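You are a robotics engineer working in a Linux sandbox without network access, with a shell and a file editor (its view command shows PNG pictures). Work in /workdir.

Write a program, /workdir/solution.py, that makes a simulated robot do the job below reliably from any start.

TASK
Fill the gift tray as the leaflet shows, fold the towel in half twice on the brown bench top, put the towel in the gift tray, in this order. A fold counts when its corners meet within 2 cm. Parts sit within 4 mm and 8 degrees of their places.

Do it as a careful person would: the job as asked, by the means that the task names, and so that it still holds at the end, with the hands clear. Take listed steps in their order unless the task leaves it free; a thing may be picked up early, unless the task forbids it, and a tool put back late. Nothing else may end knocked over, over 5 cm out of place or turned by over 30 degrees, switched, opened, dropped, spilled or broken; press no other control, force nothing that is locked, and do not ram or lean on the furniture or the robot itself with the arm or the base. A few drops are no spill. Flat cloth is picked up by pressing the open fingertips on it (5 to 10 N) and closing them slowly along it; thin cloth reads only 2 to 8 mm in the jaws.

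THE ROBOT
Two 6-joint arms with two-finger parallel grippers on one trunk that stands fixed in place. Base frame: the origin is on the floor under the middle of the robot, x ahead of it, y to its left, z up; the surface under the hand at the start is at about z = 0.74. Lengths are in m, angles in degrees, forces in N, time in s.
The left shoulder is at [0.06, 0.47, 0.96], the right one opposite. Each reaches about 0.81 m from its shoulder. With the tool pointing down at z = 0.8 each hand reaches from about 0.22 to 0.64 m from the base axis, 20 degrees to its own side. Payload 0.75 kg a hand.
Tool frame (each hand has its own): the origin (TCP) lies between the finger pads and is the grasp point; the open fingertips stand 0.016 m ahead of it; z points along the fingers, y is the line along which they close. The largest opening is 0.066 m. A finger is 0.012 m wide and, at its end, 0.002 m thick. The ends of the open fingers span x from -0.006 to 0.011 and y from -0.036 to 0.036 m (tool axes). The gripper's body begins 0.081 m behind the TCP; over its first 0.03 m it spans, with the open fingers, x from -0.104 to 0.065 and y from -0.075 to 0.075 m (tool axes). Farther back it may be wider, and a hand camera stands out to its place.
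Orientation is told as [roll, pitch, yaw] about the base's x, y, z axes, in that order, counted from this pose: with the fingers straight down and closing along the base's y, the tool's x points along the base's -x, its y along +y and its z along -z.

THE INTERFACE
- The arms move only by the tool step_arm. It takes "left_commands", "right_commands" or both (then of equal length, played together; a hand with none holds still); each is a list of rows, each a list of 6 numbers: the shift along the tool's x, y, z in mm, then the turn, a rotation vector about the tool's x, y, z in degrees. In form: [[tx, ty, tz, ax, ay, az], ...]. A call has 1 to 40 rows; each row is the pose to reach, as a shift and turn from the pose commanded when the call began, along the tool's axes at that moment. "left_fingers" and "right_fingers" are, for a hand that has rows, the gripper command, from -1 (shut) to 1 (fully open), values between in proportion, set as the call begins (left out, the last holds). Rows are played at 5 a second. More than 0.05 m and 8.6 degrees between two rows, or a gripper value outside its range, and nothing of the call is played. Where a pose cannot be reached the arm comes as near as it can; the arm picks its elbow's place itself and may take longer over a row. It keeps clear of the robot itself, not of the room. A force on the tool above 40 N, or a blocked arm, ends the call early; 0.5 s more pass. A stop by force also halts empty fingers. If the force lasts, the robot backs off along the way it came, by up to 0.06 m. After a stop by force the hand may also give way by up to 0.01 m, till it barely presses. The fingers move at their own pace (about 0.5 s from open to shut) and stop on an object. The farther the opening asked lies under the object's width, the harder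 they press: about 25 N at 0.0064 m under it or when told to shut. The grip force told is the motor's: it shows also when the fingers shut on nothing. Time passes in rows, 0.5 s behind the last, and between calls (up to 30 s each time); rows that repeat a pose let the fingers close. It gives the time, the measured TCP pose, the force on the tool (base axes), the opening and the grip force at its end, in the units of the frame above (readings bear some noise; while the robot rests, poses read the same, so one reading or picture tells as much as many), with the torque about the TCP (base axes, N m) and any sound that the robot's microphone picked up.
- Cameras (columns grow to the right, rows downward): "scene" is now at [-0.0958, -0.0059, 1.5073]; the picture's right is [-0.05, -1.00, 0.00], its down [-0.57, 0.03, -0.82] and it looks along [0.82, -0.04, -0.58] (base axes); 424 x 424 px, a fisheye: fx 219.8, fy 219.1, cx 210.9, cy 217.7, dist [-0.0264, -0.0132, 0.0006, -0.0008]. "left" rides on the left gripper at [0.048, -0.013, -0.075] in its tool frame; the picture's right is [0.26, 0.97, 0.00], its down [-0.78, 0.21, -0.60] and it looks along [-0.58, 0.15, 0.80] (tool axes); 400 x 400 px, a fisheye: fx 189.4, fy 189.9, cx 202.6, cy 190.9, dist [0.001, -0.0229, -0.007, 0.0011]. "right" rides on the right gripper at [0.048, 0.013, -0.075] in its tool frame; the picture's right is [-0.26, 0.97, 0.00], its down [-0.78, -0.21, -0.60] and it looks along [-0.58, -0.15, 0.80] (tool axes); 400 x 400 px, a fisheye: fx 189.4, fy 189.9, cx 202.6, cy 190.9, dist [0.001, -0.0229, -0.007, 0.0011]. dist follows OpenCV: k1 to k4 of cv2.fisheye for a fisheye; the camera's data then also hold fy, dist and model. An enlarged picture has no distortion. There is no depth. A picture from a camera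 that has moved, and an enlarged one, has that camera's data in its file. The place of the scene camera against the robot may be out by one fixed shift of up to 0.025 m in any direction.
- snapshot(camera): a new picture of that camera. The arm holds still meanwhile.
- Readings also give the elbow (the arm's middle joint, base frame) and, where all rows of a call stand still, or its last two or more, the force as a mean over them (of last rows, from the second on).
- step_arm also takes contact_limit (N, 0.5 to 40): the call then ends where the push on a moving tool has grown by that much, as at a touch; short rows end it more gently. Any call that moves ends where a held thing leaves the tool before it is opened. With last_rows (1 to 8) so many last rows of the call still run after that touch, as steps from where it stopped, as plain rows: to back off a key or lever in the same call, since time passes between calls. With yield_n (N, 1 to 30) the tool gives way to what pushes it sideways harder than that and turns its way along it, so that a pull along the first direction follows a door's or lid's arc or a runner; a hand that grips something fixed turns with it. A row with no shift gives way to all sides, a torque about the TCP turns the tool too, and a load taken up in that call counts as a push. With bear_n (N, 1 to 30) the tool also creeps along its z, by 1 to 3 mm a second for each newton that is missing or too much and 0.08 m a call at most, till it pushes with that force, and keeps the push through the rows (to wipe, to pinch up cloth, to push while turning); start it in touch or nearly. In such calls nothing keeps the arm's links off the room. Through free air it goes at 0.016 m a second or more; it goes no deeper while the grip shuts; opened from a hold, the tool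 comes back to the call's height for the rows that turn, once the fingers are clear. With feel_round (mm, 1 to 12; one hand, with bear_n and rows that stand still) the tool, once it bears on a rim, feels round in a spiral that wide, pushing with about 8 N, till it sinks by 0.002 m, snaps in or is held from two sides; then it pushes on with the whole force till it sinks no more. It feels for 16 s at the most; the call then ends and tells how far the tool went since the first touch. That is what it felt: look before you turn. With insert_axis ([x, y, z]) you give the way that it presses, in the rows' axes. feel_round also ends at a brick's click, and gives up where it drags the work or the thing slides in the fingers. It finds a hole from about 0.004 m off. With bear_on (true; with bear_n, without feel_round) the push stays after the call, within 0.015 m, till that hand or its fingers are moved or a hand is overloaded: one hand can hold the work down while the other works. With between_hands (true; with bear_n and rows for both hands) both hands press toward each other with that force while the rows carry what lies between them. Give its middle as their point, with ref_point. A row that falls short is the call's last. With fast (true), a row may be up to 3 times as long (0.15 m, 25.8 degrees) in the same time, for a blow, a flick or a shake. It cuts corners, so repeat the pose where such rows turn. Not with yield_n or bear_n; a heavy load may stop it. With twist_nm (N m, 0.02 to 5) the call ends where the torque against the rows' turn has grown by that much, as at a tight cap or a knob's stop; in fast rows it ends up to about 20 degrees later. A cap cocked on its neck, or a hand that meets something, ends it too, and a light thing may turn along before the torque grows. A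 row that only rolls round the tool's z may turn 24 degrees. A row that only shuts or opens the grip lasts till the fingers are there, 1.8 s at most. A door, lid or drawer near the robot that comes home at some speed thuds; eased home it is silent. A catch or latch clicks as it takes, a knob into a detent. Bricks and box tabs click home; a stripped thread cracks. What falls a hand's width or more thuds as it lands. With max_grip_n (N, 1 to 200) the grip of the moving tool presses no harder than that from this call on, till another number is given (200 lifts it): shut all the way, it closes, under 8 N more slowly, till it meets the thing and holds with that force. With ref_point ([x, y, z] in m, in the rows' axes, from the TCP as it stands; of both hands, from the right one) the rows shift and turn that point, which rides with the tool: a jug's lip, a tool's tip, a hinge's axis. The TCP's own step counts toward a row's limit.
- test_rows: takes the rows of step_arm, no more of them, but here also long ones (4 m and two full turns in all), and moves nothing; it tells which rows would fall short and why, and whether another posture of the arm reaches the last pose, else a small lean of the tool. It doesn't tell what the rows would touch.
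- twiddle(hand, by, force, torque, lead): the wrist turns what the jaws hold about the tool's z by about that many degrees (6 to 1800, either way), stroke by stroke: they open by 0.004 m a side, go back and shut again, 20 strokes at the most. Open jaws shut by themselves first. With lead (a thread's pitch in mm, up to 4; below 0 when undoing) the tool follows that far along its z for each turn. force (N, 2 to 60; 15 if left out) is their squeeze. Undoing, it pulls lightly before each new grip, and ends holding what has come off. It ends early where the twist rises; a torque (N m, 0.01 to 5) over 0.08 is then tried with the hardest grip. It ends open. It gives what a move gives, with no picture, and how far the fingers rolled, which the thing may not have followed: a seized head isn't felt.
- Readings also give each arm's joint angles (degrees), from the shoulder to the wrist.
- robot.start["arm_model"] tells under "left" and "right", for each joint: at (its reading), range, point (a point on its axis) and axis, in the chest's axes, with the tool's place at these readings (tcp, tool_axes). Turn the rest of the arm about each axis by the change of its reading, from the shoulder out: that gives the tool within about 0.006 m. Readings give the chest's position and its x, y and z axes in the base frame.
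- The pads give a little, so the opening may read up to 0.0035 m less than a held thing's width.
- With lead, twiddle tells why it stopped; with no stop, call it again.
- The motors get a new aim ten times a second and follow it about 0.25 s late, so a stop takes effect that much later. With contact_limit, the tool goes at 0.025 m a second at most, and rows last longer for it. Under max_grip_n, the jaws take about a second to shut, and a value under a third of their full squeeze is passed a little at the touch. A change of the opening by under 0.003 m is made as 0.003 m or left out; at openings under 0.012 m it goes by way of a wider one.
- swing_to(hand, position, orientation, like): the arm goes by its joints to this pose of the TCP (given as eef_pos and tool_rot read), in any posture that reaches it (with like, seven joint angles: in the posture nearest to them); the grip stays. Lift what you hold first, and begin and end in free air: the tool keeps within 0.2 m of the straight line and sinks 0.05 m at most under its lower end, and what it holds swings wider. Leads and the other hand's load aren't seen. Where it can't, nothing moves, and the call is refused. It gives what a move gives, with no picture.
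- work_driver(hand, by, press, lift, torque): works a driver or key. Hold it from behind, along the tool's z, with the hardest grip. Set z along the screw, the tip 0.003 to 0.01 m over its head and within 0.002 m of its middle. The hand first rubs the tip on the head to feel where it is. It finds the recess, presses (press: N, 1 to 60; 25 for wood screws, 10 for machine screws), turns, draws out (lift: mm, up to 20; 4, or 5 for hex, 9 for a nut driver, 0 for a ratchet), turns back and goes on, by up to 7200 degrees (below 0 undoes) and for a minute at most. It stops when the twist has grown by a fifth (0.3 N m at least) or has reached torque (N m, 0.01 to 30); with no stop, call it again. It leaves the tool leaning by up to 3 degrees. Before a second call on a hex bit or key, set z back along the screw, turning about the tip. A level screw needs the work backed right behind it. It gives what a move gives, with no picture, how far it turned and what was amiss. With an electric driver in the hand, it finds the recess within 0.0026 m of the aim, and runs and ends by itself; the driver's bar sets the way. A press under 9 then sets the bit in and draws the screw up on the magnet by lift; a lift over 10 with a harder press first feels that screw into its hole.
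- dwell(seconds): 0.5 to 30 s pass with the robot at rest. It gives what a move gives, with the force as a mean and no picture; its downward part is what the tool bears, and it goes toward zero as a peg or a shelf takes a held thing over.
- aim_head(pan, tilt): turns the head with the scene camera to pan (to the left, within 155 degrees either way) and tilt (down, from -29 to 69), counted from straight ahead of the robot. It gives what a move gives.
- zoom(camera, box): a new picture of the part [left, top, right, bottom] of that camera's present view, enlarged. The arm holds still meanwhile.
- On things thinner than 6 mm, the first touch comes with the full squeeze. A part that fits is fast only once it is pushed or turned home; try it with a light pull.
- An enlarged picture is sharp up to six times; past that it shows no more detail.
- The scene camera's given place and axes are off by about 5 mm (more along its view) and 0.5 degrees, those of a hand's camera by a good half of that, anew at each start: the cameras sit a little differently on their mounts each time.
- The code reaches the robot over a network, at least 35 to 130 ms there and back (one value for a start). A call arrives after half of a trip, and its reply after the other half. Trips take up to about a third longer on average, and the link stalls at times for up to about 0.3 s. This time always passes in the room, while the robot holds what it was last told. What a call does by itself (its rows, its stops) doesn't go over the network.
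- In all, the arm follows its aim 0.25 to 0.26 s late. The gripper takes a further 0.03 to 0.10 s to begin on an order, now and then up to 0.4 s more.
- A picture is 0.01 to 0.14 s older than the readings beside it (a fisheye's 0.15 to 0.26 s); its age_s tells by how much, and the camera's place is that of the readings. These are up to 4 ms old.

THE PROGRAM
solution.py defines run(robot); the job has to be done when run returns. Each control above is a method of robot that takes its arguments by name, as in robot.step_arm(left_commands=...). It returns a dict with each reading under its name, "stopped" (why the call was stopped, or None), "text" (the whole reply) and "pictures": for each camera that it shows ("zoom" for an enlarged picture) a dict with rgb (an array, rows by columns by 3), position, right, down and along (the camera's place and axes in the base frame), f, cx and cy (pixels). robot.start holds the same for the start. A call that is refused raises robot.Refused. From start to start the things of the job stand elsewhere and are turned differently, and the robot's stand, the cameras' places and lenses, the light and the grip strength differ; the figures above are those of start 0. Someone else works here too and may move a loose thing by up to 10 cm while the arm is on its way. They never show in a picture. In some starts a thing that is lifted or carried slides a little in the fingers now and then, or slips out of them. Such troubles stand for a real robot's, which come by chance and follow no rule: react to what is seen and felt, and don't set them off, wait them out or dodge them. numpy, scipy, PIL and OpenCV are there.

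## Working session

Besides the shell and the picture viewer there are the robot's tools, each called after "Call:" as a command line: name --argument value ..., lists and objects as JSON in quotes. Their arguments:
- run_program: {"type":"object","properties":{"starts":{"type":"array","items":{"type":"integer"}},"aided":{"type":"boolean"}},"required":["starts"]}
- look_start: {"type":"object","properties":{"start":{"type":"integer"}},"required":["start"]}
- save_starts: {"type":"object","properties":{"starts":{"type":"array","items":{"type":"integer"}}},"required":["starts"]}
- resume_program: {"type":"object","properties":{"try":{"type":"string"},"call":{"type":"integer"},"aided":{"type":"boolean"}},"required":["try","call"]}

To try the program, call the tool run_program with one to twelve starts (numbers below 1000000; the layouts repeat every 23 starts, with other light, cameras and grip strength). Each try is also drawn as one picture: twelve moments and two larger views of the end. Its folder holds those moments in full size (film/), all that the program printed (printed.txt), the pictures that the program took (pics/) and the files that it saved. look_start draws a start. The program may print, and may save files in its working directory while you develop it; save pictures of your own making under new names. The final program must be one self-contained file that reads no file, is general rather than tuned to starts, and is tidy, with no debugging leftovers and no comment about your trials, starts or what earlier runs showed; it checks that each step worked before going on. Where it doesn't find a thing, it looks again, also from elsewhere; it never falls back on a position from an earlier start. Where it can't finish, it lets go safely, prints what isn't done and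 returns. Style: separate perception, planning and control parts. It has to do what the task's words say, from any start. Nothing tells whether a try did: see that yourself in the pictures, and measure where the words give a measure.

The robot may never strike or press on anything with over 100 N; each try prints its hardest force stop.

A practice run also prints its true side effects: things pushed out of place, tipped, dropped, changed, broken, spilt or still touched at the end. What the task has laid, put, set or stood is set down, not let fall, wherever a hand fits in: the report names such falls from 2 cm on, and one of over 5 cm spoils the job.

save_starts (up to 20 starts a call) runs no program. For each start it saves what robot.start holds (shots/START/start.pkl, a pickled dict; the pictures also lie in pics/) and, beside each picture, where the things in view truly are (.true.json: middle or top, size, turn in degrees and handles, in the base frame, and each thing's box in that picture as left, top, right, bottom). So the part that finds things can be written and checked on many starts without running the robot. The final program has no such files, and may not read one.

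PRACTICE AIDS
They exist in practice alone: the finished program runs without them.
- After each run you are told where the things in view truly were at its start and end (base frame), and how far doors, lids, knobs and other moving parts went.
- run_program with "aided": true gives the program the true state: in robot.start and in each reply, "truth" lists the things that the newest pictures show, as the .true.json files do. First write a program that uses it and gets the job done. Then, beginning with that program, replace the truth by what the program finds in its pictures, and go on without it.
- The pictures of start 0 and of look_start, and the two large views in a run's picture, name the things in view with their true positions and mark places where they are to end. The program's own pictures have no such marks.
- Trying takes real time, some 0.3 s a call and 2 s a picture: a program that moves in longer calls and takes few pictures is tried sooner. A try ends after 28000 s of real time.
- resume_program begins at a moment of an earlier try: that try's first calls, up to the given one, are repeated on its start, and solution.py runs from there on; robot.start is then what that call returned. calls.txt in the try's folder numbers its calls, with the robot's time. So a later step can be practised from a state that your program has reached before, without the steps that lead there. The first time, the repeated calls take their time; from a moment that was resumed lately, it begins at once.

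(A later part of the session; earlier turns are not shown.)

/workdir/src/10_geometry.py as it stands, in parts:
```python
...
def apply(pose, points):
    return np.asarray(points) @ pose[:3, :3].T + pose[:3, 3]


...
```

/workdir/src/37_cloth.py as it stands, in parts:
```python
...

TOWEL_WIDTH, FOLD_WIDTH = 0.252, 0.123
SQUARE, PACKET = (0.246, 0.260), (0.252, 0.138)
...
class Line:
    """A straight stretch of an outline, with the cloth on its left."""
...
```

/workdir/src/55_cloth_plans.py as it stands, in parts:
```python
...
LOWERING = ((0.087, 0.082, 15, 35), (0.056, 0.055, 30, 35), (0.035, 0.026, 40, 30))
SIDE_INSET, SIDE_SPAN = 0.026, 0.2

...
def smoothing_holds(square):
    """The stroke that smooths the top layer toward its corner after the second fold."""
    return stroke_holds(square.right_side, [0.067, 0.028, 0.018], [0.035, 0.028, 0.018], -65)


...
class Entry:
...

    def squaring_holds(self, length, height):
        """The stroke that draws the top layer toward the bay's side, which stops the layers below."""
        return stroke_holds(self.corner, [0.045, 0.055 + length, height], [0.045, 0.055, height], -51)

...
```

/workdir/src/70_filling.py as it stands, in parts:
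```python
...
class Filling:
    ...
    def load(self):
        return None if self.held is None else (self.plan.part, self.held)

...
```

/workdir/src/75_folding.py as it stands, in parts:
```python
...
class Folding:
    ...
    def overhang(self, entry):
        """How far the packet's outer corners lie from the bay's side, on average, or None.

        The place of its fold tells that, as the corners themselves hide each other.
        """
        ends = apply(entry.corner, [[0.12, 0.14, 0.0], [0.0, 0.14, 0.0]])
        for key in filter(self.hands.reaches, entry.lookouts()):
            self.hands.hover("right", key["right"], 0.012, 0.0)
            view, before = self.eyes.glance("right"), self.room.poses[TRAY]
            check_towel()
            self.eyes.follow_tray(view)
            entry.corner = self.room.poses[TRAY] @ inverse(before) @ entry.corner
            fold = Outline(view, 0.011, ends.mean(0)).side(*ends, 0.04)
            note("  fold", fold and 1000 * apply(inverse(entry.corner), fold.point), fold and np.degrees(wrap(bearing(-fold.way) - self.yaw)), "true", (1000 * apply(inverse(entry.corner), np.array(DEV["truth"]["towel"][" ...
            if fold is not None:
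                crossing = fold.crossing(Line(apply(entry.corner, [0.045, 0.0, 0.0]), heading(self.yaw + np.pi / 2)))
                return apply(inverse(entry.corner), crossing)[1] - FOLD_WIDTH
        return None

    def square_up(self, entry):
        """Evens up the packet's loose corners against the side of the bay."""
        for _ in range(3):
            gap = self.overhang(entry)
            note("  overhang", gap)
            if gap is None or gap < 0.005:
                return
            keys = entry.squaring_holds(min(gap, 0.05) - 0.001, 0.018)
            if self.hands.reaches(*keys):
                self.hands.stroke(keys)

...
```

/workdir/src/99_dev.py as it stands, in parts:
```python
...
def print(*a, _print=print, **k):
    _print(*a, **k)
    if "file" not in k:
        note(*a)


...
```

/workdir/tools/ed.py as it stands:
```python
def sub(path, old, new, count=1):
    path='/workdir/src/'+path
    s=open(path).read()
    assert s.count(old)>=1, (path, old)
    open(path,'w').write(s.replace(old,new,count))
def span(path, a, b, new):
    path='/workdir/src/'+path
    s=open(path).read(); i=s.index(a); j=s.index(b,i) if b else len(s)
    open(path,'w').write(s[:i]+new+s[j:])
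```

```bash
cd /workdir && cat > tools/l2.py <<'EOF'
import re,glob,sys,numpy as np
np.set_printoptions(precision=1,suppress=True,linewidth=200)
tags=sys.argv[2].split(',')
for d in sorted(sum((glob.glob(f'/workdir/runs/{n}_*') for n in sys.argv[1].split(',')),[])):
    L=open(d+'/notes.txt').read(); S={}
    for m in re.finditer(r'STAT (\w+) (\S+) c2 (\[.*?\]) c1 (\[.*?\]) c3 (\[.*?\]) c4 (\[.*?\]) tips (.*?) (\[0\.\d+, 0\.\d+\])',L):
        if m[1]=='square' and 'square' in S: continue
        S[m[1]]=[eval(m[i]) for i in range(2,9)]
    out=d.split('_')[-1][5:].rjust(3)
    for t in tags:
        if t in S:
            yaw,c2,c1,c3,c4,tips,op=S[t]
            f=lambda v:','.join(f'{x:3d}' for x in v)
            out+=f" |{t[:5]} {yaw} c1 {f(c1)} c3 {f(c3)} c4 {f(c4)}"+(''.join(f" T {f(x)}" for x in tips) if t in('land1','land2','nipped') else '')
    print(out)
EOF
python3 tools/l2.py 095 land2,free,packet | sed 's/ c3 [ 0-9,-]*c4/ c4/g'; python3 tools/l2.py 095 land1,square; python3 tools/l2.py 095 nipped
```

```text
 69 |land2 66 c1  23, 13, 39 c4   8, 18, 42 T 230, 27, 26 T  28, 17, 26 |free 66 c1  15, -6, 20 c4  10, -5, 13 |packe 69 c1  12, -7, 20 c4  10, -6, 13
 72 |land2 58 c1  35, 16, 28 c4  25, 20, 32 T 227, 31, 26 T  25, 22, 26 |free 58 c1  13,  0, 22 c4   8,-11, 25 |packe 58 c1   9,  2, 21 c4   9,-13, 24
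 74 |land2 68 c1  29, 30, 30 c4   4, 24, 51 T 224, 44, 26 T  26, 30, 25 |free 68 c1  12, 11, 28 c4   8, -6, 16 |packe 71 c1   5, 13, 27 c4  10, -6, 15
 76 |land2 66 c1  24, 14, 36 c4  16, 20, 35 T 222, 37, 25 T  22, 18, 27 |free 66 c1  16,  1, 21 c4   3, -4, 23 |packe 66 c1   1,  7, 21 c4   4, -6, 21
 78 |land2 60 c1  23, 16, 37 c4  12, 25, 36 T 222, 36, 26 T  25, 21, 27 |free 60 c1  15,  0, 23 c4   2,  0, 22 |packe 62 c1   3,  6, 22 c4   3, -2, 18
 79 |land2 57 c1  39, 21, 33 c4  27, 20, 35 T 221, 27, 26 T  28, 26, 29 |free 57 c1  24, -9, 33 c4  21,-25, 21 |packe 59 c1  15,-12, 19 c4  20,-27, 17
 81 |land2 67 c1  34, 15, 35 c4  18, 26, 35 T 221, 32, 25 T  22, 20, 26 |free 67 c1  25, -3, 21 c4   9, -6, 23 |packe 68 c1  25, -3, 21 c4   9, -6, 23
 84 |land2 67 c1  25, 24, 27 c4  13, 24, 35 T 216, 33, 26 T  21, 24, 26 |free 67 c1  14,  8, 25 c4   4, -4, 22 |packe 65 c1   2, 11, 22 c4   6, -5, 22
 86 |land2 67 c1  32, 13, 35 c4  11, 19, 45 T 231, 31, 26 T  26, 19, 26 |free 67 c1  13, -5, 23 c4   9,-13, 13 |packe 68 c1  13, -6, 22 c4  10,-13, 13
 87 |land2 67 c1  31,  8, 38 c4  16, 21, 34 T 224, 35, 25 T  27, 20, 26 |free 67 c1  23, -8, 23 c4  11, -7, 22 |packe 68 c1   7, -1, 22 c4   9,-10, 18
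 88 |land2 58 c1  33, 20, 27 c4  11, 16, 51 T 224, 33, 26 T  24, 25, 23 |free 58 c1  18,  5, 29 c4   7,-10, 14 |packe 56 c1  11,  7, 29 c4   9,-10, 13
 89 |land2 61 c1  32, 15, 27 c4  18, 19, 34 T 216, 38, 26 T  24, 16, 27 |free 61 c1  13, -1, 27 c4   6, -4, 22 |packe 63 c1  -4,  5, 21 c4   4, -5, 20
 69 |land1 14 c1   3,254,  3 c3  20,  4, 18 c4  36,230, 45 T  35,230, 22 T  22,  6, 18 |squar 13 c1   0,254,  3 c3   0, -8,  5 c4   4,240, 15
 72 |land1 14 c1   1,255,  3 c3  29,  0, 32 c4  31,229, 25 T  31,230, 20 T  19,  7, 20 |squar 14 c1   1,255,  3 c3  -2, -5, 14 c4   4,240, 13
 74 |land1 11 c1   3,257,  3 c3  25,  1, 19 c4  34,234, 32 T  35,237, 19 T  24,  3, 19 |squar 12 c1   6,255,  3 c3   5, -3, 12 c4  11,251, 16
 76 |land1 10 c1   2,254,  3 c3  29,  3, 21 c4  35,228, 25 T  36,232, 20 T  25,  5, 21 |squar 11 c1   6,255,  3 c3   9, -7, 16 c4   9,239,  9
 78 |land1 11 c1   1,254,  3 c3  19,  8, 17 c4  30,227, 29 T  32,228, 21 T  19,  8, 19 |squar 11 c1   3,254,  3 c3   7,-11,  3 c4   4,236, 10
 79 |land1 12 c1   5,256,  3 c3  25,  6, 21 c4  28,232, 25 T  33,234, 21 T  20,  9, 22 |squar 12 c1   4,255,  3 c3  -1, -3, 12 c4   1,248,  7
 81 |land1 14 c1   3,258,  3 c3  18,  5, 17 c4  32,228, 24 T  32,227, 21 T  20,  2, 21 |squar 13 c1   4,258,  3 c3  -2,-12, 11 c4  -4,238,  6
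 84 |land1 13 c1  -6,257,  3 c3  13,  7, 22 c4  22,231, 24 T  27,233, 20 T  14,  4, 19 |squar 13 c1  -4,257,  3 c3  -3, -4, 15 c4  -6,244,  9
 86 |land1 17 c1   7,258,  3 c3  22,  5, 19 c4  29,226, 31 T  32,232, 21 T  21,  5, 17 |squar 16 c1   1,257,  3 c3   2, -7,  5 c4   3,239, 20
 87 |land1 17 c1   6,256,  3 c3  21,  5, 21 c4  28,230, 27 T  28,232, 21 T  17,  8, 19 |squar 18 c1   5,256,  3 c3   2,-11,  3 c4   1,237, 11
 88 |land1 10 c1   1,255,  3 c3  22,  6, 20 c4  36,233, 36 T  31,231, 20 T  18,  7, 18 |squar 11 c1   2,255,  3 c3   5, -7,  8 c4   9,244, 19
 89 |land1 16 c1   4,253,  3 c3  28, -1, 26 c4  28,225, 26 T  34,230, 19 T  24,  1, 19 |squar 16 c1   6,254,  3 c3   7,-11, 14 c4   7,232, 11
 69 |nippe 65 c1  18,223, 22 c3   0, -9,  5 c4  11,218, 34 T 225,231, 16 T  22,216, 11
 72 |nippe 57 c1  33,222,  7 c3  -2, -7, 13 c4  27,216, 13 T 232,220, 16 T  29,217,  7
 74 |nippe 65 c1  23,220, 12 c3   6, -2, 12 c4  13,222, 44 T 225,239, 15 T  23,217, 12
 76 |nippe 63 c1  29,225, 14 c3   9, -8, 15 c4  22,218, 16 T 229,236, 14 T  29,220,  9
 78 |nippe 58 c1  28,219, 22 c3   6,-11,  3 c4  19,210, 21 T 225,231, 11 T  28,213, 12
 79 |nippe 58 c1  34,223, 10 c3  -1, -4, 11 c4  26,215, 16 T 230,226, 16 T  28,216,  9
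 81 |nippe 67 c1  29,225, 12 c3  -1,-12,  8 c4  16,213, 18 T 223,225, 16 T  21,214,  8
 84 |nippe 65 c1  22,220, 10 c3  -2, -4, 14 c4  13,215, 21 T 221,233, 14 T  20,216, 12
 86 |nippe 66 c1  22,223, 13 c3   3, -9,  5 c4  13,221, 35 T 225,233, 15 T  18,217,  8
 87 |nippe 65 c1  27,226, 17 c3   2,-11,  3 c4  14,213, 19 T 222,230, 12 T  21,221,  8
 88 |nippe 57 c1  27,220,  9 c3   4, -7,  8 c4  21,220, 40 T 228,231, 14 T  22,217,  6
 89 |nippe 57 c1  34,223, 10 c3   7,-12, 11 c4  24,214, 17 T 227,229, 14 T  30,218, 10
```

```bash
cd /workdir && for s in 79 72 81; do grep -A14 "STAT raised" runs/095_start$s/notes.txt | grep -v "towel \[" | tail -14 | sed 's/np.float64//g; s/array//g' | cut -c1-190; echo; done; python3 tools/crop.py 2>&1 | tail -3; head -20 tools/crop.py
```

```text
[352 666s] STAT raised 57 c2 [491, -42, 3] c1 [19, 127, 96] c3 [-1, -3, 11] c4 [10, 120, 102] tips [[205, 133, 95], [9, 124, 94]] [0.004, 0.004] gaps [11, 3, 128, 123, 131, 120]
[353 673s]   at [(16, 0.004, [485, -4, 29]), (18, 0.004, [589, 158, 26])]
[354 673s] STAT land2 57 c2 [491, -42, 3] c1 [39, 21, 33] c3 [-1, -3, 12] c4 [27, 20, 35] tips [[221, 27, 26], [28, 26, 29]] [0.004, 0.004] gaps [12, 3, 44, 36, 46, 34]
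[357 679s]   at [(18, 0.0332, [489, -23, 112])]
[358 679s] STAT free 57 c2 [491, -42, 3] c1 [24, -9, 33] c3 [-2, -6, 10] c4 [21, -25, 21] tips [[225, 28, 24], [15, 12, 112]] [0.004, 0.0332] gaps [16, 6, 26, 29, 26, 32]
[360 685s]   at [(12, 0.012, [510, 28, 21])]
[361 690s]   at [(12, 0.012, [489, -8, 89])]
[364 696s]   at [(17, 0.0332, [608, 169, 113])]
[367 705s] SHAPE 2 0.0346 (([385.7,  17.7, 505.7, -59.2, 636.5, 163.5, 515.8, 226.5]), ([142.5, 258.2, 136.2, 246. ]), 59)
[368 705s] STAT packet 59 c2 [492, -43, 3] c1 [15, -12, 19] c3 [-2, -5, 9] c4 [20, -27, 17] tips [] [0.0332, 0.012] gaps [16, 5, 19, 31, 19, 33]
[369 705s] find tray (277, 279, ([ 1.6,  0.1,  3.2, -1.1,  5.2,  1.4]))
[369 705s] entry [ 523.4 -420.4] 99.5958
[372 715s] corner stack right [505.7 -59.2] [505.  -55.8]

[351 688s] STAT raised 58 c2 [520, -28, 3] c1 [26, 122, 97] c3 [-1, -6, 13] c4 [16, 119, 101] tips [[215, 126, 95], [17, 121, 94]] [0.004, 0.004] gaps [10, 6, 125, 126, 132, 120]
[352 694s]   at [(14, 0.004, [515, 4, 26]), (18, 0.0037, [614, 180, 26])]
[353 694s] STAT land2 58 c2 [520, -29, 3] c1 [35, 16, 28] c3 [0, -6, 15] c4 [25, 20, 32] tips [[227, 31, 26], [25, 22, 26]] [0.0037, 0.004] gaps [11, 6, 38, 36, 41, 32]
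[356 701s]   at [(11, 0.033, [520, -12, 109])]
[357 701s] STAT free 58 c2 [520, -29, 3] c1 [13, 0, 22] c3 [-1, -6, 10] c4 [8, -11, 25] tips [[227, 32, 24], [14, 9, 109]] [0.0037, 0.033] gaps [12, 6, 13, 10, 15, 14]
[359 707s]   at [(8, 0.0118, [541, 39, 21])]
[360 712s]   at [(8, 0.012, [520, 1, 81])]
[363 718s]   at [(17, 0.0328, [629, 185, 114])]
[367 728s] SHAPE 2 0.0341 (([402.2,  37.1, 525.6, -39.4, 650.9, 173. , 540.5, 243.8]), ([145.3, 246.7, 131.1, 248.6]), 58)
[368 728s] STAT packet 58 c2 [519, -30, 3] c1 [9, 2, 21] c3 [-1, -6, 10] c4 [9, -13, 24] tips [] [0.0328, 0.012] gaps [15, 6, 9, 12, 13, 16]
[369 728s] find tray (272, 274, ([ 6. ,  1.5,  0.7, -3.3,  5.6, -0.7]))
[369 728s] entry [ 574.7 -364.2] 109.0573
[372 738s] corner stack right [525.6 -39.4] [535.6 -42.7]

[379 775s] STAT raised 67 c2 [538, 13, 3] c1 [21, 115, 103] c3 [0, -12, 8] c4 [3, 114, 106] tips [[205, 123, 94], [7, 113, 95]] [0.0042, 0.0061] gaps [18, 12, 117, 126, 128, 114]
[380 781s]   at [(9, 0.0061, [527, 41, 26]), (18, 0.0042, [592, 229, 25])]
[381 781s] STAT land2 67 c2 [537, 13, 3] c1 [34, 15, 35] c3 [-1, -12, 8] c4 [18, 26, 35] tips [[221, 32, 25], [22, 20, 26]] [0.0042, 0.0061] gaps [19, 13, 37, 43, 45, 32]
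[384 788s]   at [(10, 0.0331, [535, 26, 110])]
[385 788s] STAT free 67 c2 [537, 13, 3] c1 [25, -3, 21] c3 [0, -12, 9] c4 [9, -6, 23] tips [[222, 33, 24], [11, 6, 110]] [0.0042, 0.0331] gaps [16, 12, 25, 11, 27, 11]
[389 797s]   at [(19, 0.0331, [608, 238, 115])]
[393 809s] SHAPE 2 0.0342 (([414.8,  54.5, 547.5,   2.7, 639.5, 242.9, 512.9, 282.3]), ([142.4, 257.2, 132.6, 248.1]), 68)
[394 809s] STAT packet 68 c2 [537, 13, 3] c1 [25, -3, 21] c3 [0, -12, 8] c4 [9, -6, 23] tips [] [0.0331, 0.0122] gaps [16, 12, 25, 11, 27, 11]
[395 809s] find tray (277, 283, ([ 1.9, -2.1,  0.5,  4. ,  0.6, -1.4]))
[395 809s] entry [ 497.6 -258.4] -165.8839
[399 822s] corner stack right [547.5   2.7] [548.4   3.3]
[400 824s]   sink 0.04 [ 0.1  1.   0.1  3.4  2.9 -0.6]
[401 826s]   sink 0.022 [-0.8 -0.8 -1.4 -3.7  1.9  3.7]

    tag,cols,size=sys.argv[1],int(sys.argv[2]),int(sys.argv[3]); ims=[]
                  ~~~~~~~~^^^
IndexError: list index out of range
# crop.py tag cols size run... : the scene close-up at a STAT tag, cropped round the true corner c2
import sys,re,pickle
exec(open('/workdir/tools/dev.py').read())
tag,cols,size=sys.argv[1],int(sys.argv[2]),int(sys.argv[3]); ims=[]
for run in sys.argv[4:]:
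    R=Replay(run)
    for l in open(f'/workdir/runs/{run}/notes.txt'):
        m=re.match(r'\[(\d+) \d+s\] STAT (\w+) \S+ c2 \[(.*?)\] c1 \[(.*?)\] c3 \[(.*?)\] c4 \[(.*?)\]',l)
        if m and m[2] in tag.split(','):
            v=R.at(int(m[1])); C=np.array(R.truth['towel']['own_corners']) if 'towel' in R.truth else None
            c2=np.array(eval(m[3]))/1000+[0,0,.74]; c=v.project(C); 
            if m[2] in('nipped','square'): 
                d=np.linalg.norm(C-c2,axis=1); mid=v.project(C[np.argsort(-d)[:2]].mean(0))
            else: mid=v.project(c2+[0,0.01,0.01])
            h=np.linalg.norm(v.project(c2+[0,0.075,0])-v.project(c2)); k=size/(2*h)
            im=cv2.warpAffine(show(v),np.array([[k,0,size/2-k*mid[0]],[0,k,size/2-k*mid[1]]]),(size,size),flags=cv2.INTER_CUBIC)
            for u in c: cv2.circle(im,tuple(((u-mid)*k+size/2).astype(int)),2,(0,0,255),-1)
            cv2.putText(im,f"{run[-2:]} {m[2]} c1 {m[4]} c4 {m[6]}".replace(', ',','),(3,14),0,.45,(0,255,255),1); ims.append(im)
while len(ims)%cols: ims.append(ims[0]*0)
cv2.imwrite('/workdir/view/a.png',np.vstack([np.hstack(ims[i:i+cols]) for i in range(0,len(ims),cols)]))
```

```bash
cd /workdir && python3 tools/crop.py land2,free,end 3 380 095_start79 095_start72 095_start88
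```

```text
(no output)
```

View /workdir/view/a.png

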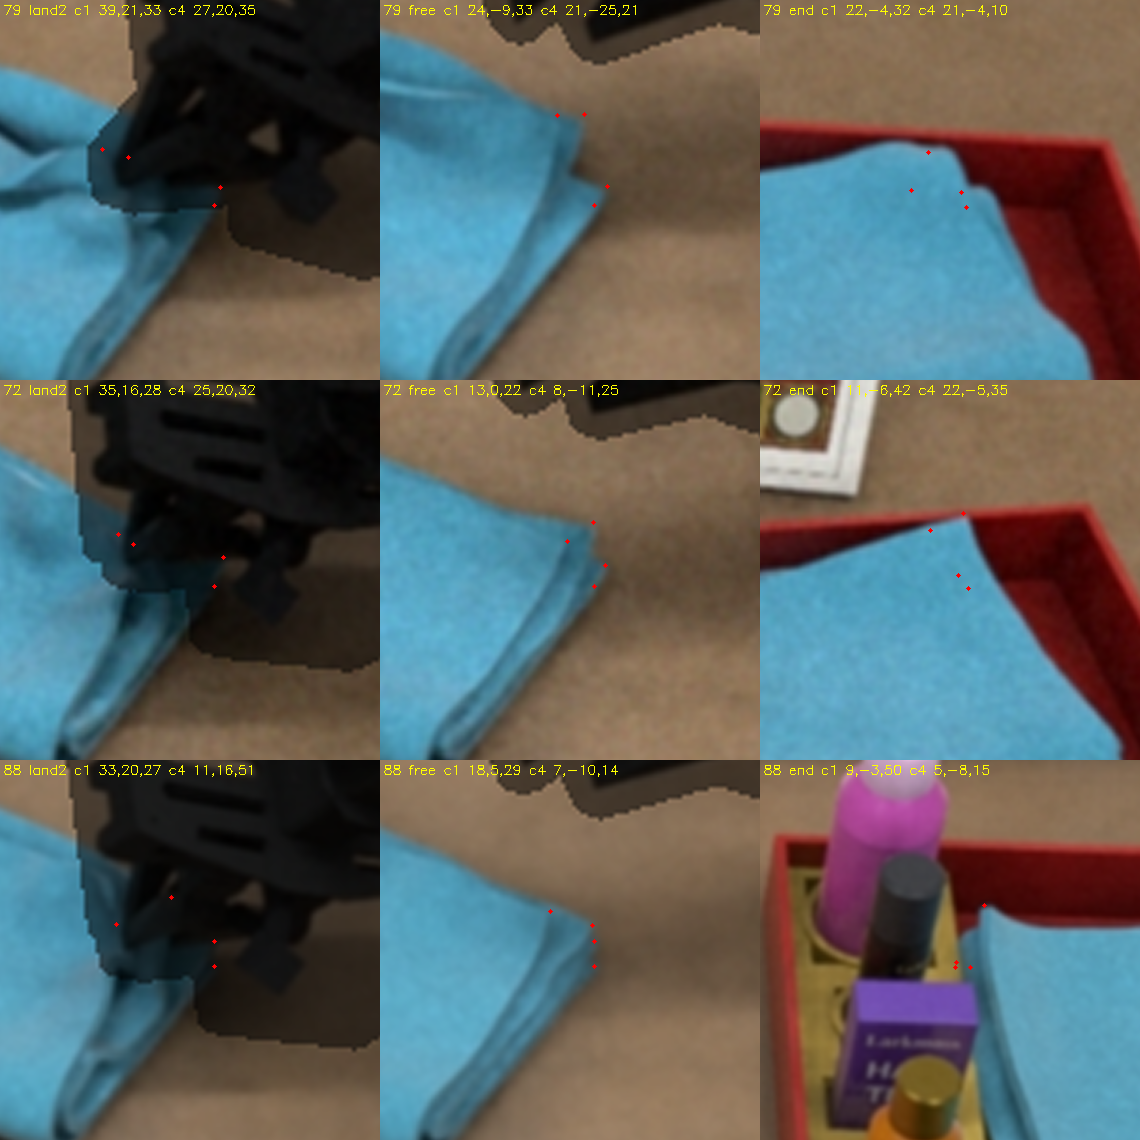

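```bash
cd /workdir && sed -n '/hems/,/STAT land1/p' runs/095_start89/notes.txt | grep -v sink | sed 's/np.float64//g; s/array//g' | cut -c1-220 | head -40
```

```text
[248 445s] hems [(([448.9, 161. ]), ([682.9, 254.5]), 0.252, 112), (([448.9, 161. ]), ([609.5, 215. ]), 0.169, 109)]
[251 455s]    towel [[397, 395, 3], [520, 338, 3], [685, 253, 3], [453, 162, 3]]
[251 455s] corner left [448.9 161. ] 67 [(([592.6, 426.1]), 208, 18), (([450.7, 161.4]), 67, 6)]
[255 463s]   pressed left 1.489 [-3.1  3.  -2. ] tilt 3.989 reach 22.5572
[256 470s]   pinched left 0.0051
[259 479s]   at [(22, 0.0046, [266, 12, 20])]
[262 488s]    towel [[384, 412, 3], [489, 307, 3], [499, -48, 3], [270, 6, 24]]
[262 488s] corner right [488.8 -43.2] 122 [(([499.8, -49.4]), 126, 2)]
[265 492s]    towel [[384, 412, 3], [489, 307, 3], [499, -48, 3], [270, 6, 24]]
[265 492s] corner right [499.8 -49.4] 126 [(([499.2, -49.4]), 126, 1)]
[269 500s]   pressed right 0.1074 [0.9 0.8 0.1] tilt 27.2712 reach 16.986
[270 503s]   pinched right 0.0028
[274 516s]   at [(17, 0.0039, [224, 91, 502]), (18, 0.0025, [284, -119, 506])]
[276 525s]   at [(18, 0.0039, [559, 189, 228]), (19, 0.0025, [619, -21, 228])]
[277 525s]    towel [[305, 154, 3], [372, -90, 3], [619, -24, 235], [554, 182, 234]]
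[277 525s] hem [(([302.6, 153.5]), ([370.4, -92.5]), 0.255, 15)]
[277 525s] site [339.2  40. ] 12.0 cost 0.0354 0.0352
[278 530s]   at [(23, 0.0039, [412, 159, 119]), (18, 0.0025, [461, -64, 118])]
[280 532s]    towel [[305, 154, 3], [372, -90, 3], [464, -65, 123], [408, 152, 126]]
[280 532s] corner left [302.6 153.5] -30 [(([544.3, 221.1]), -122, 4)]
[282 533s]    towel [[305, 154, 3], [372, -90, 3], [464, -65, 123], [408, 152, 126]]
[282 533s] corner right [370.4 -92.5] 60 [(([372. , -92.7]), 61, 4)]
[283 537s]   at [(35, 0.0039, [340, 140, 19]), (21, 0.0028, [393, -84, 19])]
[284 537s] STAT land1 16 c2 [370, -91, 3] c1 [4, 253, 3] c3 [28, -1, 26] c4 [28, 225, 26] tips [[34, 230, 19], [24, 1, 19]] [0.0039, 0.0028] gaps [37, 28, 253, 225, 255, 227]
```

```bash
cd /workdir && cat > tools/reg1.py <<'EOF'
import re,glob,sys,numpy as np
np.set_printoptions(precision=1,suppress=True,linewidth=200)
num=lambda s:np.array([float(x) for x in re.findall(r'-?\d+\.?\d*',s)])
rows=[]
for d in sorted(sum((glob.glob(f'/workdir/runs/{n}_*') for n in sys.argv[1].split(',')),[])):
    L=open(d+'/notes.txt').read().replace('np.float64','').replace('array','').split('\n')
    i1=[i for i,l in enumerate(L) if 'STAT land1' in l]; i2=[i for i,l in enumerate(L) if 'STAT square' in l]
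    if not i1 or not i2: continue
    out={}; seen=''
    for hand,sg in (('left',-1),('right',1)):
        ip=[i for i in range(i1[0]) if 'pressed '+hand in L[i]][-1]
        ic=[i for i in range(ip) if 'corner '+hand in L[i]][-1]
        m=re.search(r'corner \w+ \[(.*?)\] (-?\d+) (.*)',L[ic]); p=num(m[1]); inw=np.radians(float(m[2])); cs=num(m[3]).reshape(-1,4); est=cs[np.argmin(np.linalg.norm(cs[:,:2]-p,axis=1)),:2]
        T=num(L[ic-1].split('towel')[1]).reshape(4,3); k=np.argmin(np.linalg.norm(T[:,:2]-est,axis=1)); tr=T[k,:2]
        off=num(re.search(r'\[([^\]]*)\] tilt',L[ip])[1])[:2]
        u=np.array([np.cos(inw+sg*np.pi/4),np.sin(inw+sg*np.pi/4)]); v=np.array([np.cos(inw-sg*np.pi/4),np.sin(inw-sg*np.pi/4)])
        op=float(L[ip+1].split()[-1]) if 'pinched' in L[ip+1] else 0
        out[hand]=[off@u,off@v,(est-tr)@u,(est-tr)@v,op*1000]
        il=[i for i in range(i1[0]) if 'corner '+hand in L[i]][-1]
        m=re.search(r'corner \w+ \[(.*?)\] (-?\d+) (.*)',L[il]); cs=num(m[3]).reshape(-1,4)
        seen+=hand[0] if len(cs) and np.linalg.norm(cs[:,:2]-num(m[1]),axis=1).min()<25 else '-'
    g=lambda l:[np.array(eval(x)) for x in re.search(r'c1 (\[.*?\]) c3 (\[.*?\]) c4 (\[.*?\]) tips (.*?) \[0\.',l).groups()]
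    c1,c3,c4,tips=g(L[i1[0]]); q1,q3,q4,_=g(L[i2[0]])
    flopL=(q4[1]-q1[1])-(tips[0][1]-c1[1]); flopR=tips[1][1]-q3[1]
    rows.append(out['left']+out['right']+[flopL,flopR,c1[1]-tips[0][1],tips[1][1],q1[1]-q4[1],-q3[1]])
    print(d[-11:],seen,np.array(rows[-1]))
R=np.array(rows); print(R.mean(0),R.std(0)); np.set_printoptions(precision=2)
for j,n in ((10,'flopL'),(11,'flopR'),(14,'c4in'),(15,'c3out')): print(n,np.corrcoef(R.T)[j])
EOF
python3 tools/reg1.py 092,095
```

```text
092_start47 -r [-2.3  2.8  7.9  1.6  3.6 -1.8 -0.7 -1.5  4.7  2.8  7.  18.  20.  10.  13.   8. ]
092_start48 lr [-2.2  1.9 -1.5 -1.4  3.   1.2 -0.5 -1.9  0.2  2.7  8.  12.  28.   4.  20.   8. ]
092_start50 lr [-1.2  3.5  1.9 -2.5  3.1  1.5 -0.8 -3.  -0.4  3.1 17.  14.  27.   7.  10.   7. ]
092_start52 lr [ 0.6  3.1 -0.5  4.6  3.6  1.9  0.7 -1.9 -2.7  4.1  5.  15.  25.   7.  20.   8. ]
092_start54 lr [-0.4  1.4 -1.1  2.7  4.2  1.4 -1.6  3.6 -1.9  3.   8.  15.  23.  11.  15.   4. ]
092_start57 lr [-0.5  2.1  2.9 -0.7  4.8 -0.8  1.7 -1.6  1.1  2.7 13.  13.  24.   7.  11.   6. ]
092_start58 lr [-2.   2.5  1.  -3.4  3.   0.9 -1.7 -4.4 -3.6  2.5 11.  15.  28.   5.  17.  10. ]
092_start59 -r [-0.6  2.2  0.5  1.3  3.5  0.1 -1.4  3.1 -0.8  3.2 15.  14.  26.   8.  11.   6. ]
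092_start60 -r [-0.6  2.4  1.4  1.1  4.1 -0.9  1.2 -1.2 -0.8  2.6 13.  10.  24.   7.  11.   3. ]
092_start62 lr [-0.3 -0.3  2.3 -2.2  4.3  0.4 -0.5 -5.  -2.8  2.8 24.   3.  28.   4.   4.  -1. ]
092_start68 -r [-0.8  2.9  3.7 -1.6  3.7  1.6 -2.1 -3.7 -0.8  3.4 10.  11.  26.   2.  16.   9. ]
095_start69 lr [ 1.   1.1  1.6  1.4  3.   0.3 -0.4 -3.4 -1.1  3.  10.  14.  24.   6.  14.   8. ]
095_start72 -r [-0.   0.3 -0.9  1.5  3.2  0.5  1.5  1.3  0.6  2.5 10.  12.  25.   7.  15.   5. ]
095_start74 lr [-1.   0.6  2.8  1.4  3.6  0.5 -1.9 -3.4 -0.9  2.9 16.   6.  20.   3.   4.   3. ]
095_start76 lr [-1.4  2.6 -2.7  3.7  3.7  1.9 -2.6  1.6 -1.5  3.2  6.  12.  22.   5.  16.   7. ]
095_start78 lr [-0.1  2.6 -0.1 -2.4  3.5  1.2 -0.7 -0.9 -1.5  2.9  8.  19.  26.   8.  18.  11. ]
095_start79 -r [-1.8  2.9  2.4  0.9  3.2  0.3 -0.6  1.1  0.2  2.2 15.  12.  22.   9.   7.   3. ]
095_start81 lr [-2.4  3.3  0.  -0.4  3.2 -0.   1.1 -0.2 -3.6  2.7 11.  14.  31.   2.  20.  12. ]
095_start84 lr [-0.5  2.7  2.6 -1.   3.5  1.7 -0.5 -1.7 -1.   2.4 11.   8.  24.   4.  13.   4. ]
095_start86 -r [-1.4  2.2  0.7  0.6  3.4 -0.3 -0.2  1.1 -2.2  4.3  8.  12.  26.   5.  18.   7. ]
095_start87 -r [ 0.1  1.2 -3.2  1.9  3.9  1.1  0.2  4.4  0.6  3.7  5.  19.  24.   8.  19.  11. ]
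095_start88 lr [-1.4  1.3  1.  -0.3  3.5 -0.9 -0.3  1.4 -0.8  3.  13.  14.  24.   7.  11.   7. ]
095_start89 -r [-1.8  3.9 -2.4  0.3  5.1 -0.8  0.9 -0.4 -1.4  2.8  1.  12.  23.   1.  22.  11. ]
[-0.9  2.1  0.9  0.3  3.6  0.5 -0.4 -0.7 -0.9  3.  10.7 12.8 24.8  6.  14.1  6.8] [0.9 1.  2.4 2.  0.5 1.  1.2 2.5 1.7 0.5 4.8 3.6 2.6 2.5 4.9 3.1]
flopL [ 0.03 -0.42  0.44 -0.42 -0.13 -0.07 -0.12 -0.37 -0.11 -0.33  1.   -0.58  0.22  0.01 -0.86 -0.69]
flopR [ 0.02  0.36 -0.18  0.15 -0.19 -0.04  0.07  0.44  0.26  0.24 -0.58  1.   -0.01  0.54  0.56  0.73]
c4in [-0.09  0.45 -0.55  0.12 -0.03  0.19  0.22  0.25 -0.19  0.35 -0.86  0.56  0.31 -0.19  1.    0.81]
c3out [-0.2   0.53 -0.3  -0.09 -0.14  0.03  0.1   0.13 -0.05  0.27 -0.69  0.73  0.27 -0.19  0.81  1.  ]
```

```bash
cd /workdir && cat > /tmp/e3.py <<'EOF'
exec(open('/workdir/tools/ed.py').read())
sub('55_cloth_plans.py','SIDE_INSET, SIDE_SPAN = 0.026, 0.2','SIDE_INSET, SIDE_SPAN = 0.021, 0.2')
sub('55_cloth_plans.py','[0.067, 0.028, 0.018], [0.035, 0.028, 0.018]','[0.057, 0.028, 0.015], [0.035, 0.026, 0.015]')
sub('55_cloth_plans.py','def squaring_holds(self, length, height):','def squaring_holds(self, length):')
sub('55_cloth_plans.py','[0.045, 0.055 + length, height], [0.045, 0.055, height], -51)','[0.045 + length / 4, 0.06 + length, 0.018], [0.045, 0.06, 0.018], -51)')
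sub('37_cloth.py','0.252, 0.123','0.252, 0.126')
sub('75_folding.py','Line(apply(entry.corner, [0.045, 0.0, 0.0]), heading','Line(entry.corner[:3, 3], heading')
sub('75_folding.py','gap < 0.005:','gap < 0.009:')
sub('75_folding.py','min(gap, 0.05) - 0.001, 0.018)','min(gap, 0.05) - 0.005)')
EOF
python3 /tmp/e3.py; cat runs/0[6-9]*/notes.txt | grep -o "Setback: .*\|Giving up.*" | sed 's/hair mask jar\|shampoo bar box\|hair oil bottle\|hair tie box\|hair mist bottle\|conditioner bottle/PART/' | cut -c1-110 | sort | uniq -c | sort -rn | head -40; ls -d runs/0[6-9]* | wc -l; grep -l "the towel slipped\|left the tool" runs/0[6-9]*/notes.txt
```

```text
     22 Setback: the left hand does not reach the towel.
     20 Setback: the PART is not where it was.
     15 Setback: the right hand does not reach the towel.
     14 Setback: the gift tray is not where it was.
      8 Setback: the arm did not get there.
      7 Setback: something is in the way to the PART.
      5 Setback: the PART is not in the hand as it was.
      4 Setback: the arm stopped in row 2 (right hand): the force on the tool passed its limit at 40 N (the readings a
      3 Setback: the towel's corner is not where it should be.
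      3 Setback: the right hand does not reach the towel
      3 Setback: a layer of the towel slipped from the fingers.
      3 Giving up: the left hand does not reach the towel.
      3 Giving up: odd shape.
      2 Setback: there is no place to put down what the hand holds.
      2 Setback: the jaws missed the PART.
      2 Setback: the hands cannot take the towel's short edge between them.
      2 Setback: the arm stopped in row 7 (left hand): the held thing left the tool; the commanded pose is now the mea
      2 Setback: the arm stopped in row 6 (right hand): the held thing left the tool; the commanded pose is now the me
      2 Setback: the arm stopped in row 5 (left hand): the held thing left the tool; the commanded pose is now the mea
      2 Setback: the arm did not get there
      2 Setback: no short edge of the towel lies open
      2 Giving up: the right hand does not reach the towel.
      1 Setback: the towel's corner is not where it should be
      1 Setback: the towel slipped from the fingers.
      1 Setback: the hands cannot take the towel that way.
      1 Setback: the hands cannot take the towel that way
      1 Setback: the gift tray is not to be seen
      1 Setback: the arm stopped in row 5 (right hand): the held thing left the tool; the commanded pose is now the me
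      1 Setback: the arm stopped in row 3 (right hand): the held thing left the tool; the commanded pose is now the me
      1 Setback: the arm stopped in row 12 (right hand): the held thing left the tool; the commanded pose is now the m
      1 Setback: the PART meets the rim of its pocket.
      1 Giving up: the hands cannot take the towel's short edge between them.
102
runs/068_start2/notes.txt
runs/069_start18/notes.txt
runs/069_start21/notes.txt
runs/078_start21/notes.txt
runs/082_start18/notes.txt
runs/084_start33/notes.txt
runs/084_start42/notes.txt
runs/084_start45/notes.txt
runs/092_start50/notes.txt
runs/092_start58/notes.txt
runs/092_start68/notes.txt
runs/095_start81/notes.txt
```

```bash
cd /workdir && cat > /tmp/t2.py <<'EOF'
import pickle,glob,numpy as np,os
for d in sorted(glob.glob('/workdir/runs/0[3-9]*')):
    if not os.path.exists(d+'/log.pkl'): continue
    try: L=pickle.load(open(d+'/log.pkl','rb'))
    except Exception as e: continue
    if L[0][2].get('time_s',0)>1: continue
    last={}; out=[]
    for i,(n,k,r) in enumerate(L):
        for t in r.get('truth') or []:
            if 'centre' in t and t['name'] in('gift tray','gift set leaflet','towel'):
                c=np.array(t['centre'][:2])
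                if t['name'] in last and np.linalg.norm(c-last[t['name']])>0.015:
                    if t['name']!='towel' or (not any(kk.get('bear_n') for _,kk,_ in L[:i])): out.append((t['name'],i,round(r['time_s']),(1000*(c-last[t['name']])).round().tolist()))
                last[t['name']]=c
    if out: print(d[-14:],out[:3])
EOF
timeout 550 python3 /tmp/t2.py
```

```text
(no output)
```

```bash
cd /workdir && grep -c "gift tray is not where it was" runs/0[6-9]*/notes.txt | grep -v ":0"; python3 - <<'EOF'
import pickle
L=pickle.load(open('/workdir/runs/095_start76/log.pkl','rb'))
print(L[0][2].get('time_s'), [ (t['name'], 'centre' in t) for t in L[0][2]['truth']])
EOF
for r in 068_start2 078_start21 082_start18 084_start33 084_start42 084_start45 092_start58; do echo == $r; grep -B3 "the towel slipped\|left the tool" runs/$r/notes.txt | sed 's/np.float64//g; s/array//g' | cut -c1-150 | tail -4; done
```

```text
runs/069_start18/notes.txt:2
runs/078_start22/notes.txt:1
runs/078_start9/notes.txt:12
0.0 [('gift tray', True), ('hair mask jar', True), ('shampoo bar box', True), ('hair oil bottle', True), ('hair tie box', True), ('hair mist bottle', True), ('conditioner bottle', True), ('towel', True), ('brown bench top', False), ('gift tray', False)]
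== 068_start2
[60 523s]   sink 0.03 [ 0.9  0.3  0.4  4.3 -1.   0.7]
[61 525s]   sink 0.011 [ 0.9  1.2  0.2  4.8 -6.9  1.5]
[62 528s]   pressed right 0.0733 [-0.2  0.7  0.2] tilt 11.8029 reach 27.0474
[65 533s] n run | line 2772, in experiment | line 2577, in deliver | line 1942, in take | line 1930, in scoop | line 1831, in trace | line 1823, in fo
== 078_start21
[44 111s] width 0.053 0.054
[46 113s] held shampoo bar box [(103, 118), (73, 120), (45, 125), (52, 140)] [-0.5  0.   0.2 -2.4 -5.9 -5.9 -0.8]
[46 113s]    truth-est shampoo bar box [-0.5 -0.1 -2.3] -0.2 tilt 1
[47 116s] Setback: the arm stopped in row 5 (left hand): the held thing left the tool; the commanded pose is now the measured one.
== 082_start18
[216 363s]   sink 0.006 [ 1.5  0.6  3.8 10.6 -6.4 -0.4]
[217 365s]   sink 0.0 [ 0.1  0.7  2.5  5.5 -1.3 -0.4]
[218 367s] width 0.0384 0.0399
[219 369s] Setback: the arm stopped in row 5 (right hand): the held thing left the tool; the commanded pose is now the measured one.
== 084_start33
[51 110s] width 0.024 0.025
[54 113s] held shampoo bar box [(83, 94), (71, 94), (68, 97), (68, 97), (68, 97), (68, 97)] [-0.1 -1.4 -0.1  3.   5.3  0.5 -1.2]
[54 113s]    truth-est shampoo bar box [-0.  -0.5 -2.2] -0.5 tilt 1
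[55 116s] Setback: the arm stopped in row 7 (left hand): the held thing left the tool; the commanded pose is now the measured one.
== 084_start42
[163 285s]   sink 0.006 [-0.3 -0.1 -1.7 -3.9  3.7 -1.2]
[164 286s]   sink 0.0 [-0.  -0.1 -1.7  2.2 -0.6  2.8]
[165 288s] width 0.0306 0.032
[166 290s] Setback: the arm stopped in row 6 (right hand): the held thing left the tool; the commanded pose is now the measured one.
== 084_start45
[365 679s]   pinched left 0.0082
[368 681s] STAT nipped 66 c2 [498, -68, 3] c1 [31, 209, 14] c3 [-1, -2, 17] c4 [32, 212, 21] tips [[227, 232, 16], [33, 201, 12]] [0.0068, 0.0066] gap
[369 687s]   at [(19, 0.0062, [389, -3, 92]), (28, 0.0062, [477, 175, 94])]
[369 687s] Setback: the towel slipped from the fingers.
== 092_start58
[49 110s]   sink 0.006 [ 0.4  0.2 -2.1  2.8 -5.1 -2.1]
[50 112s]   sink 0.0 [-0.  -0.4 -2.4 -4.3 -4.  -5.6]
[51 113s] width 0.0529 0.054
[52 116s] Setback: the arm stopped in row 7 (left hand): the held thing left the tool; the commanded pose is now the measured one.
```

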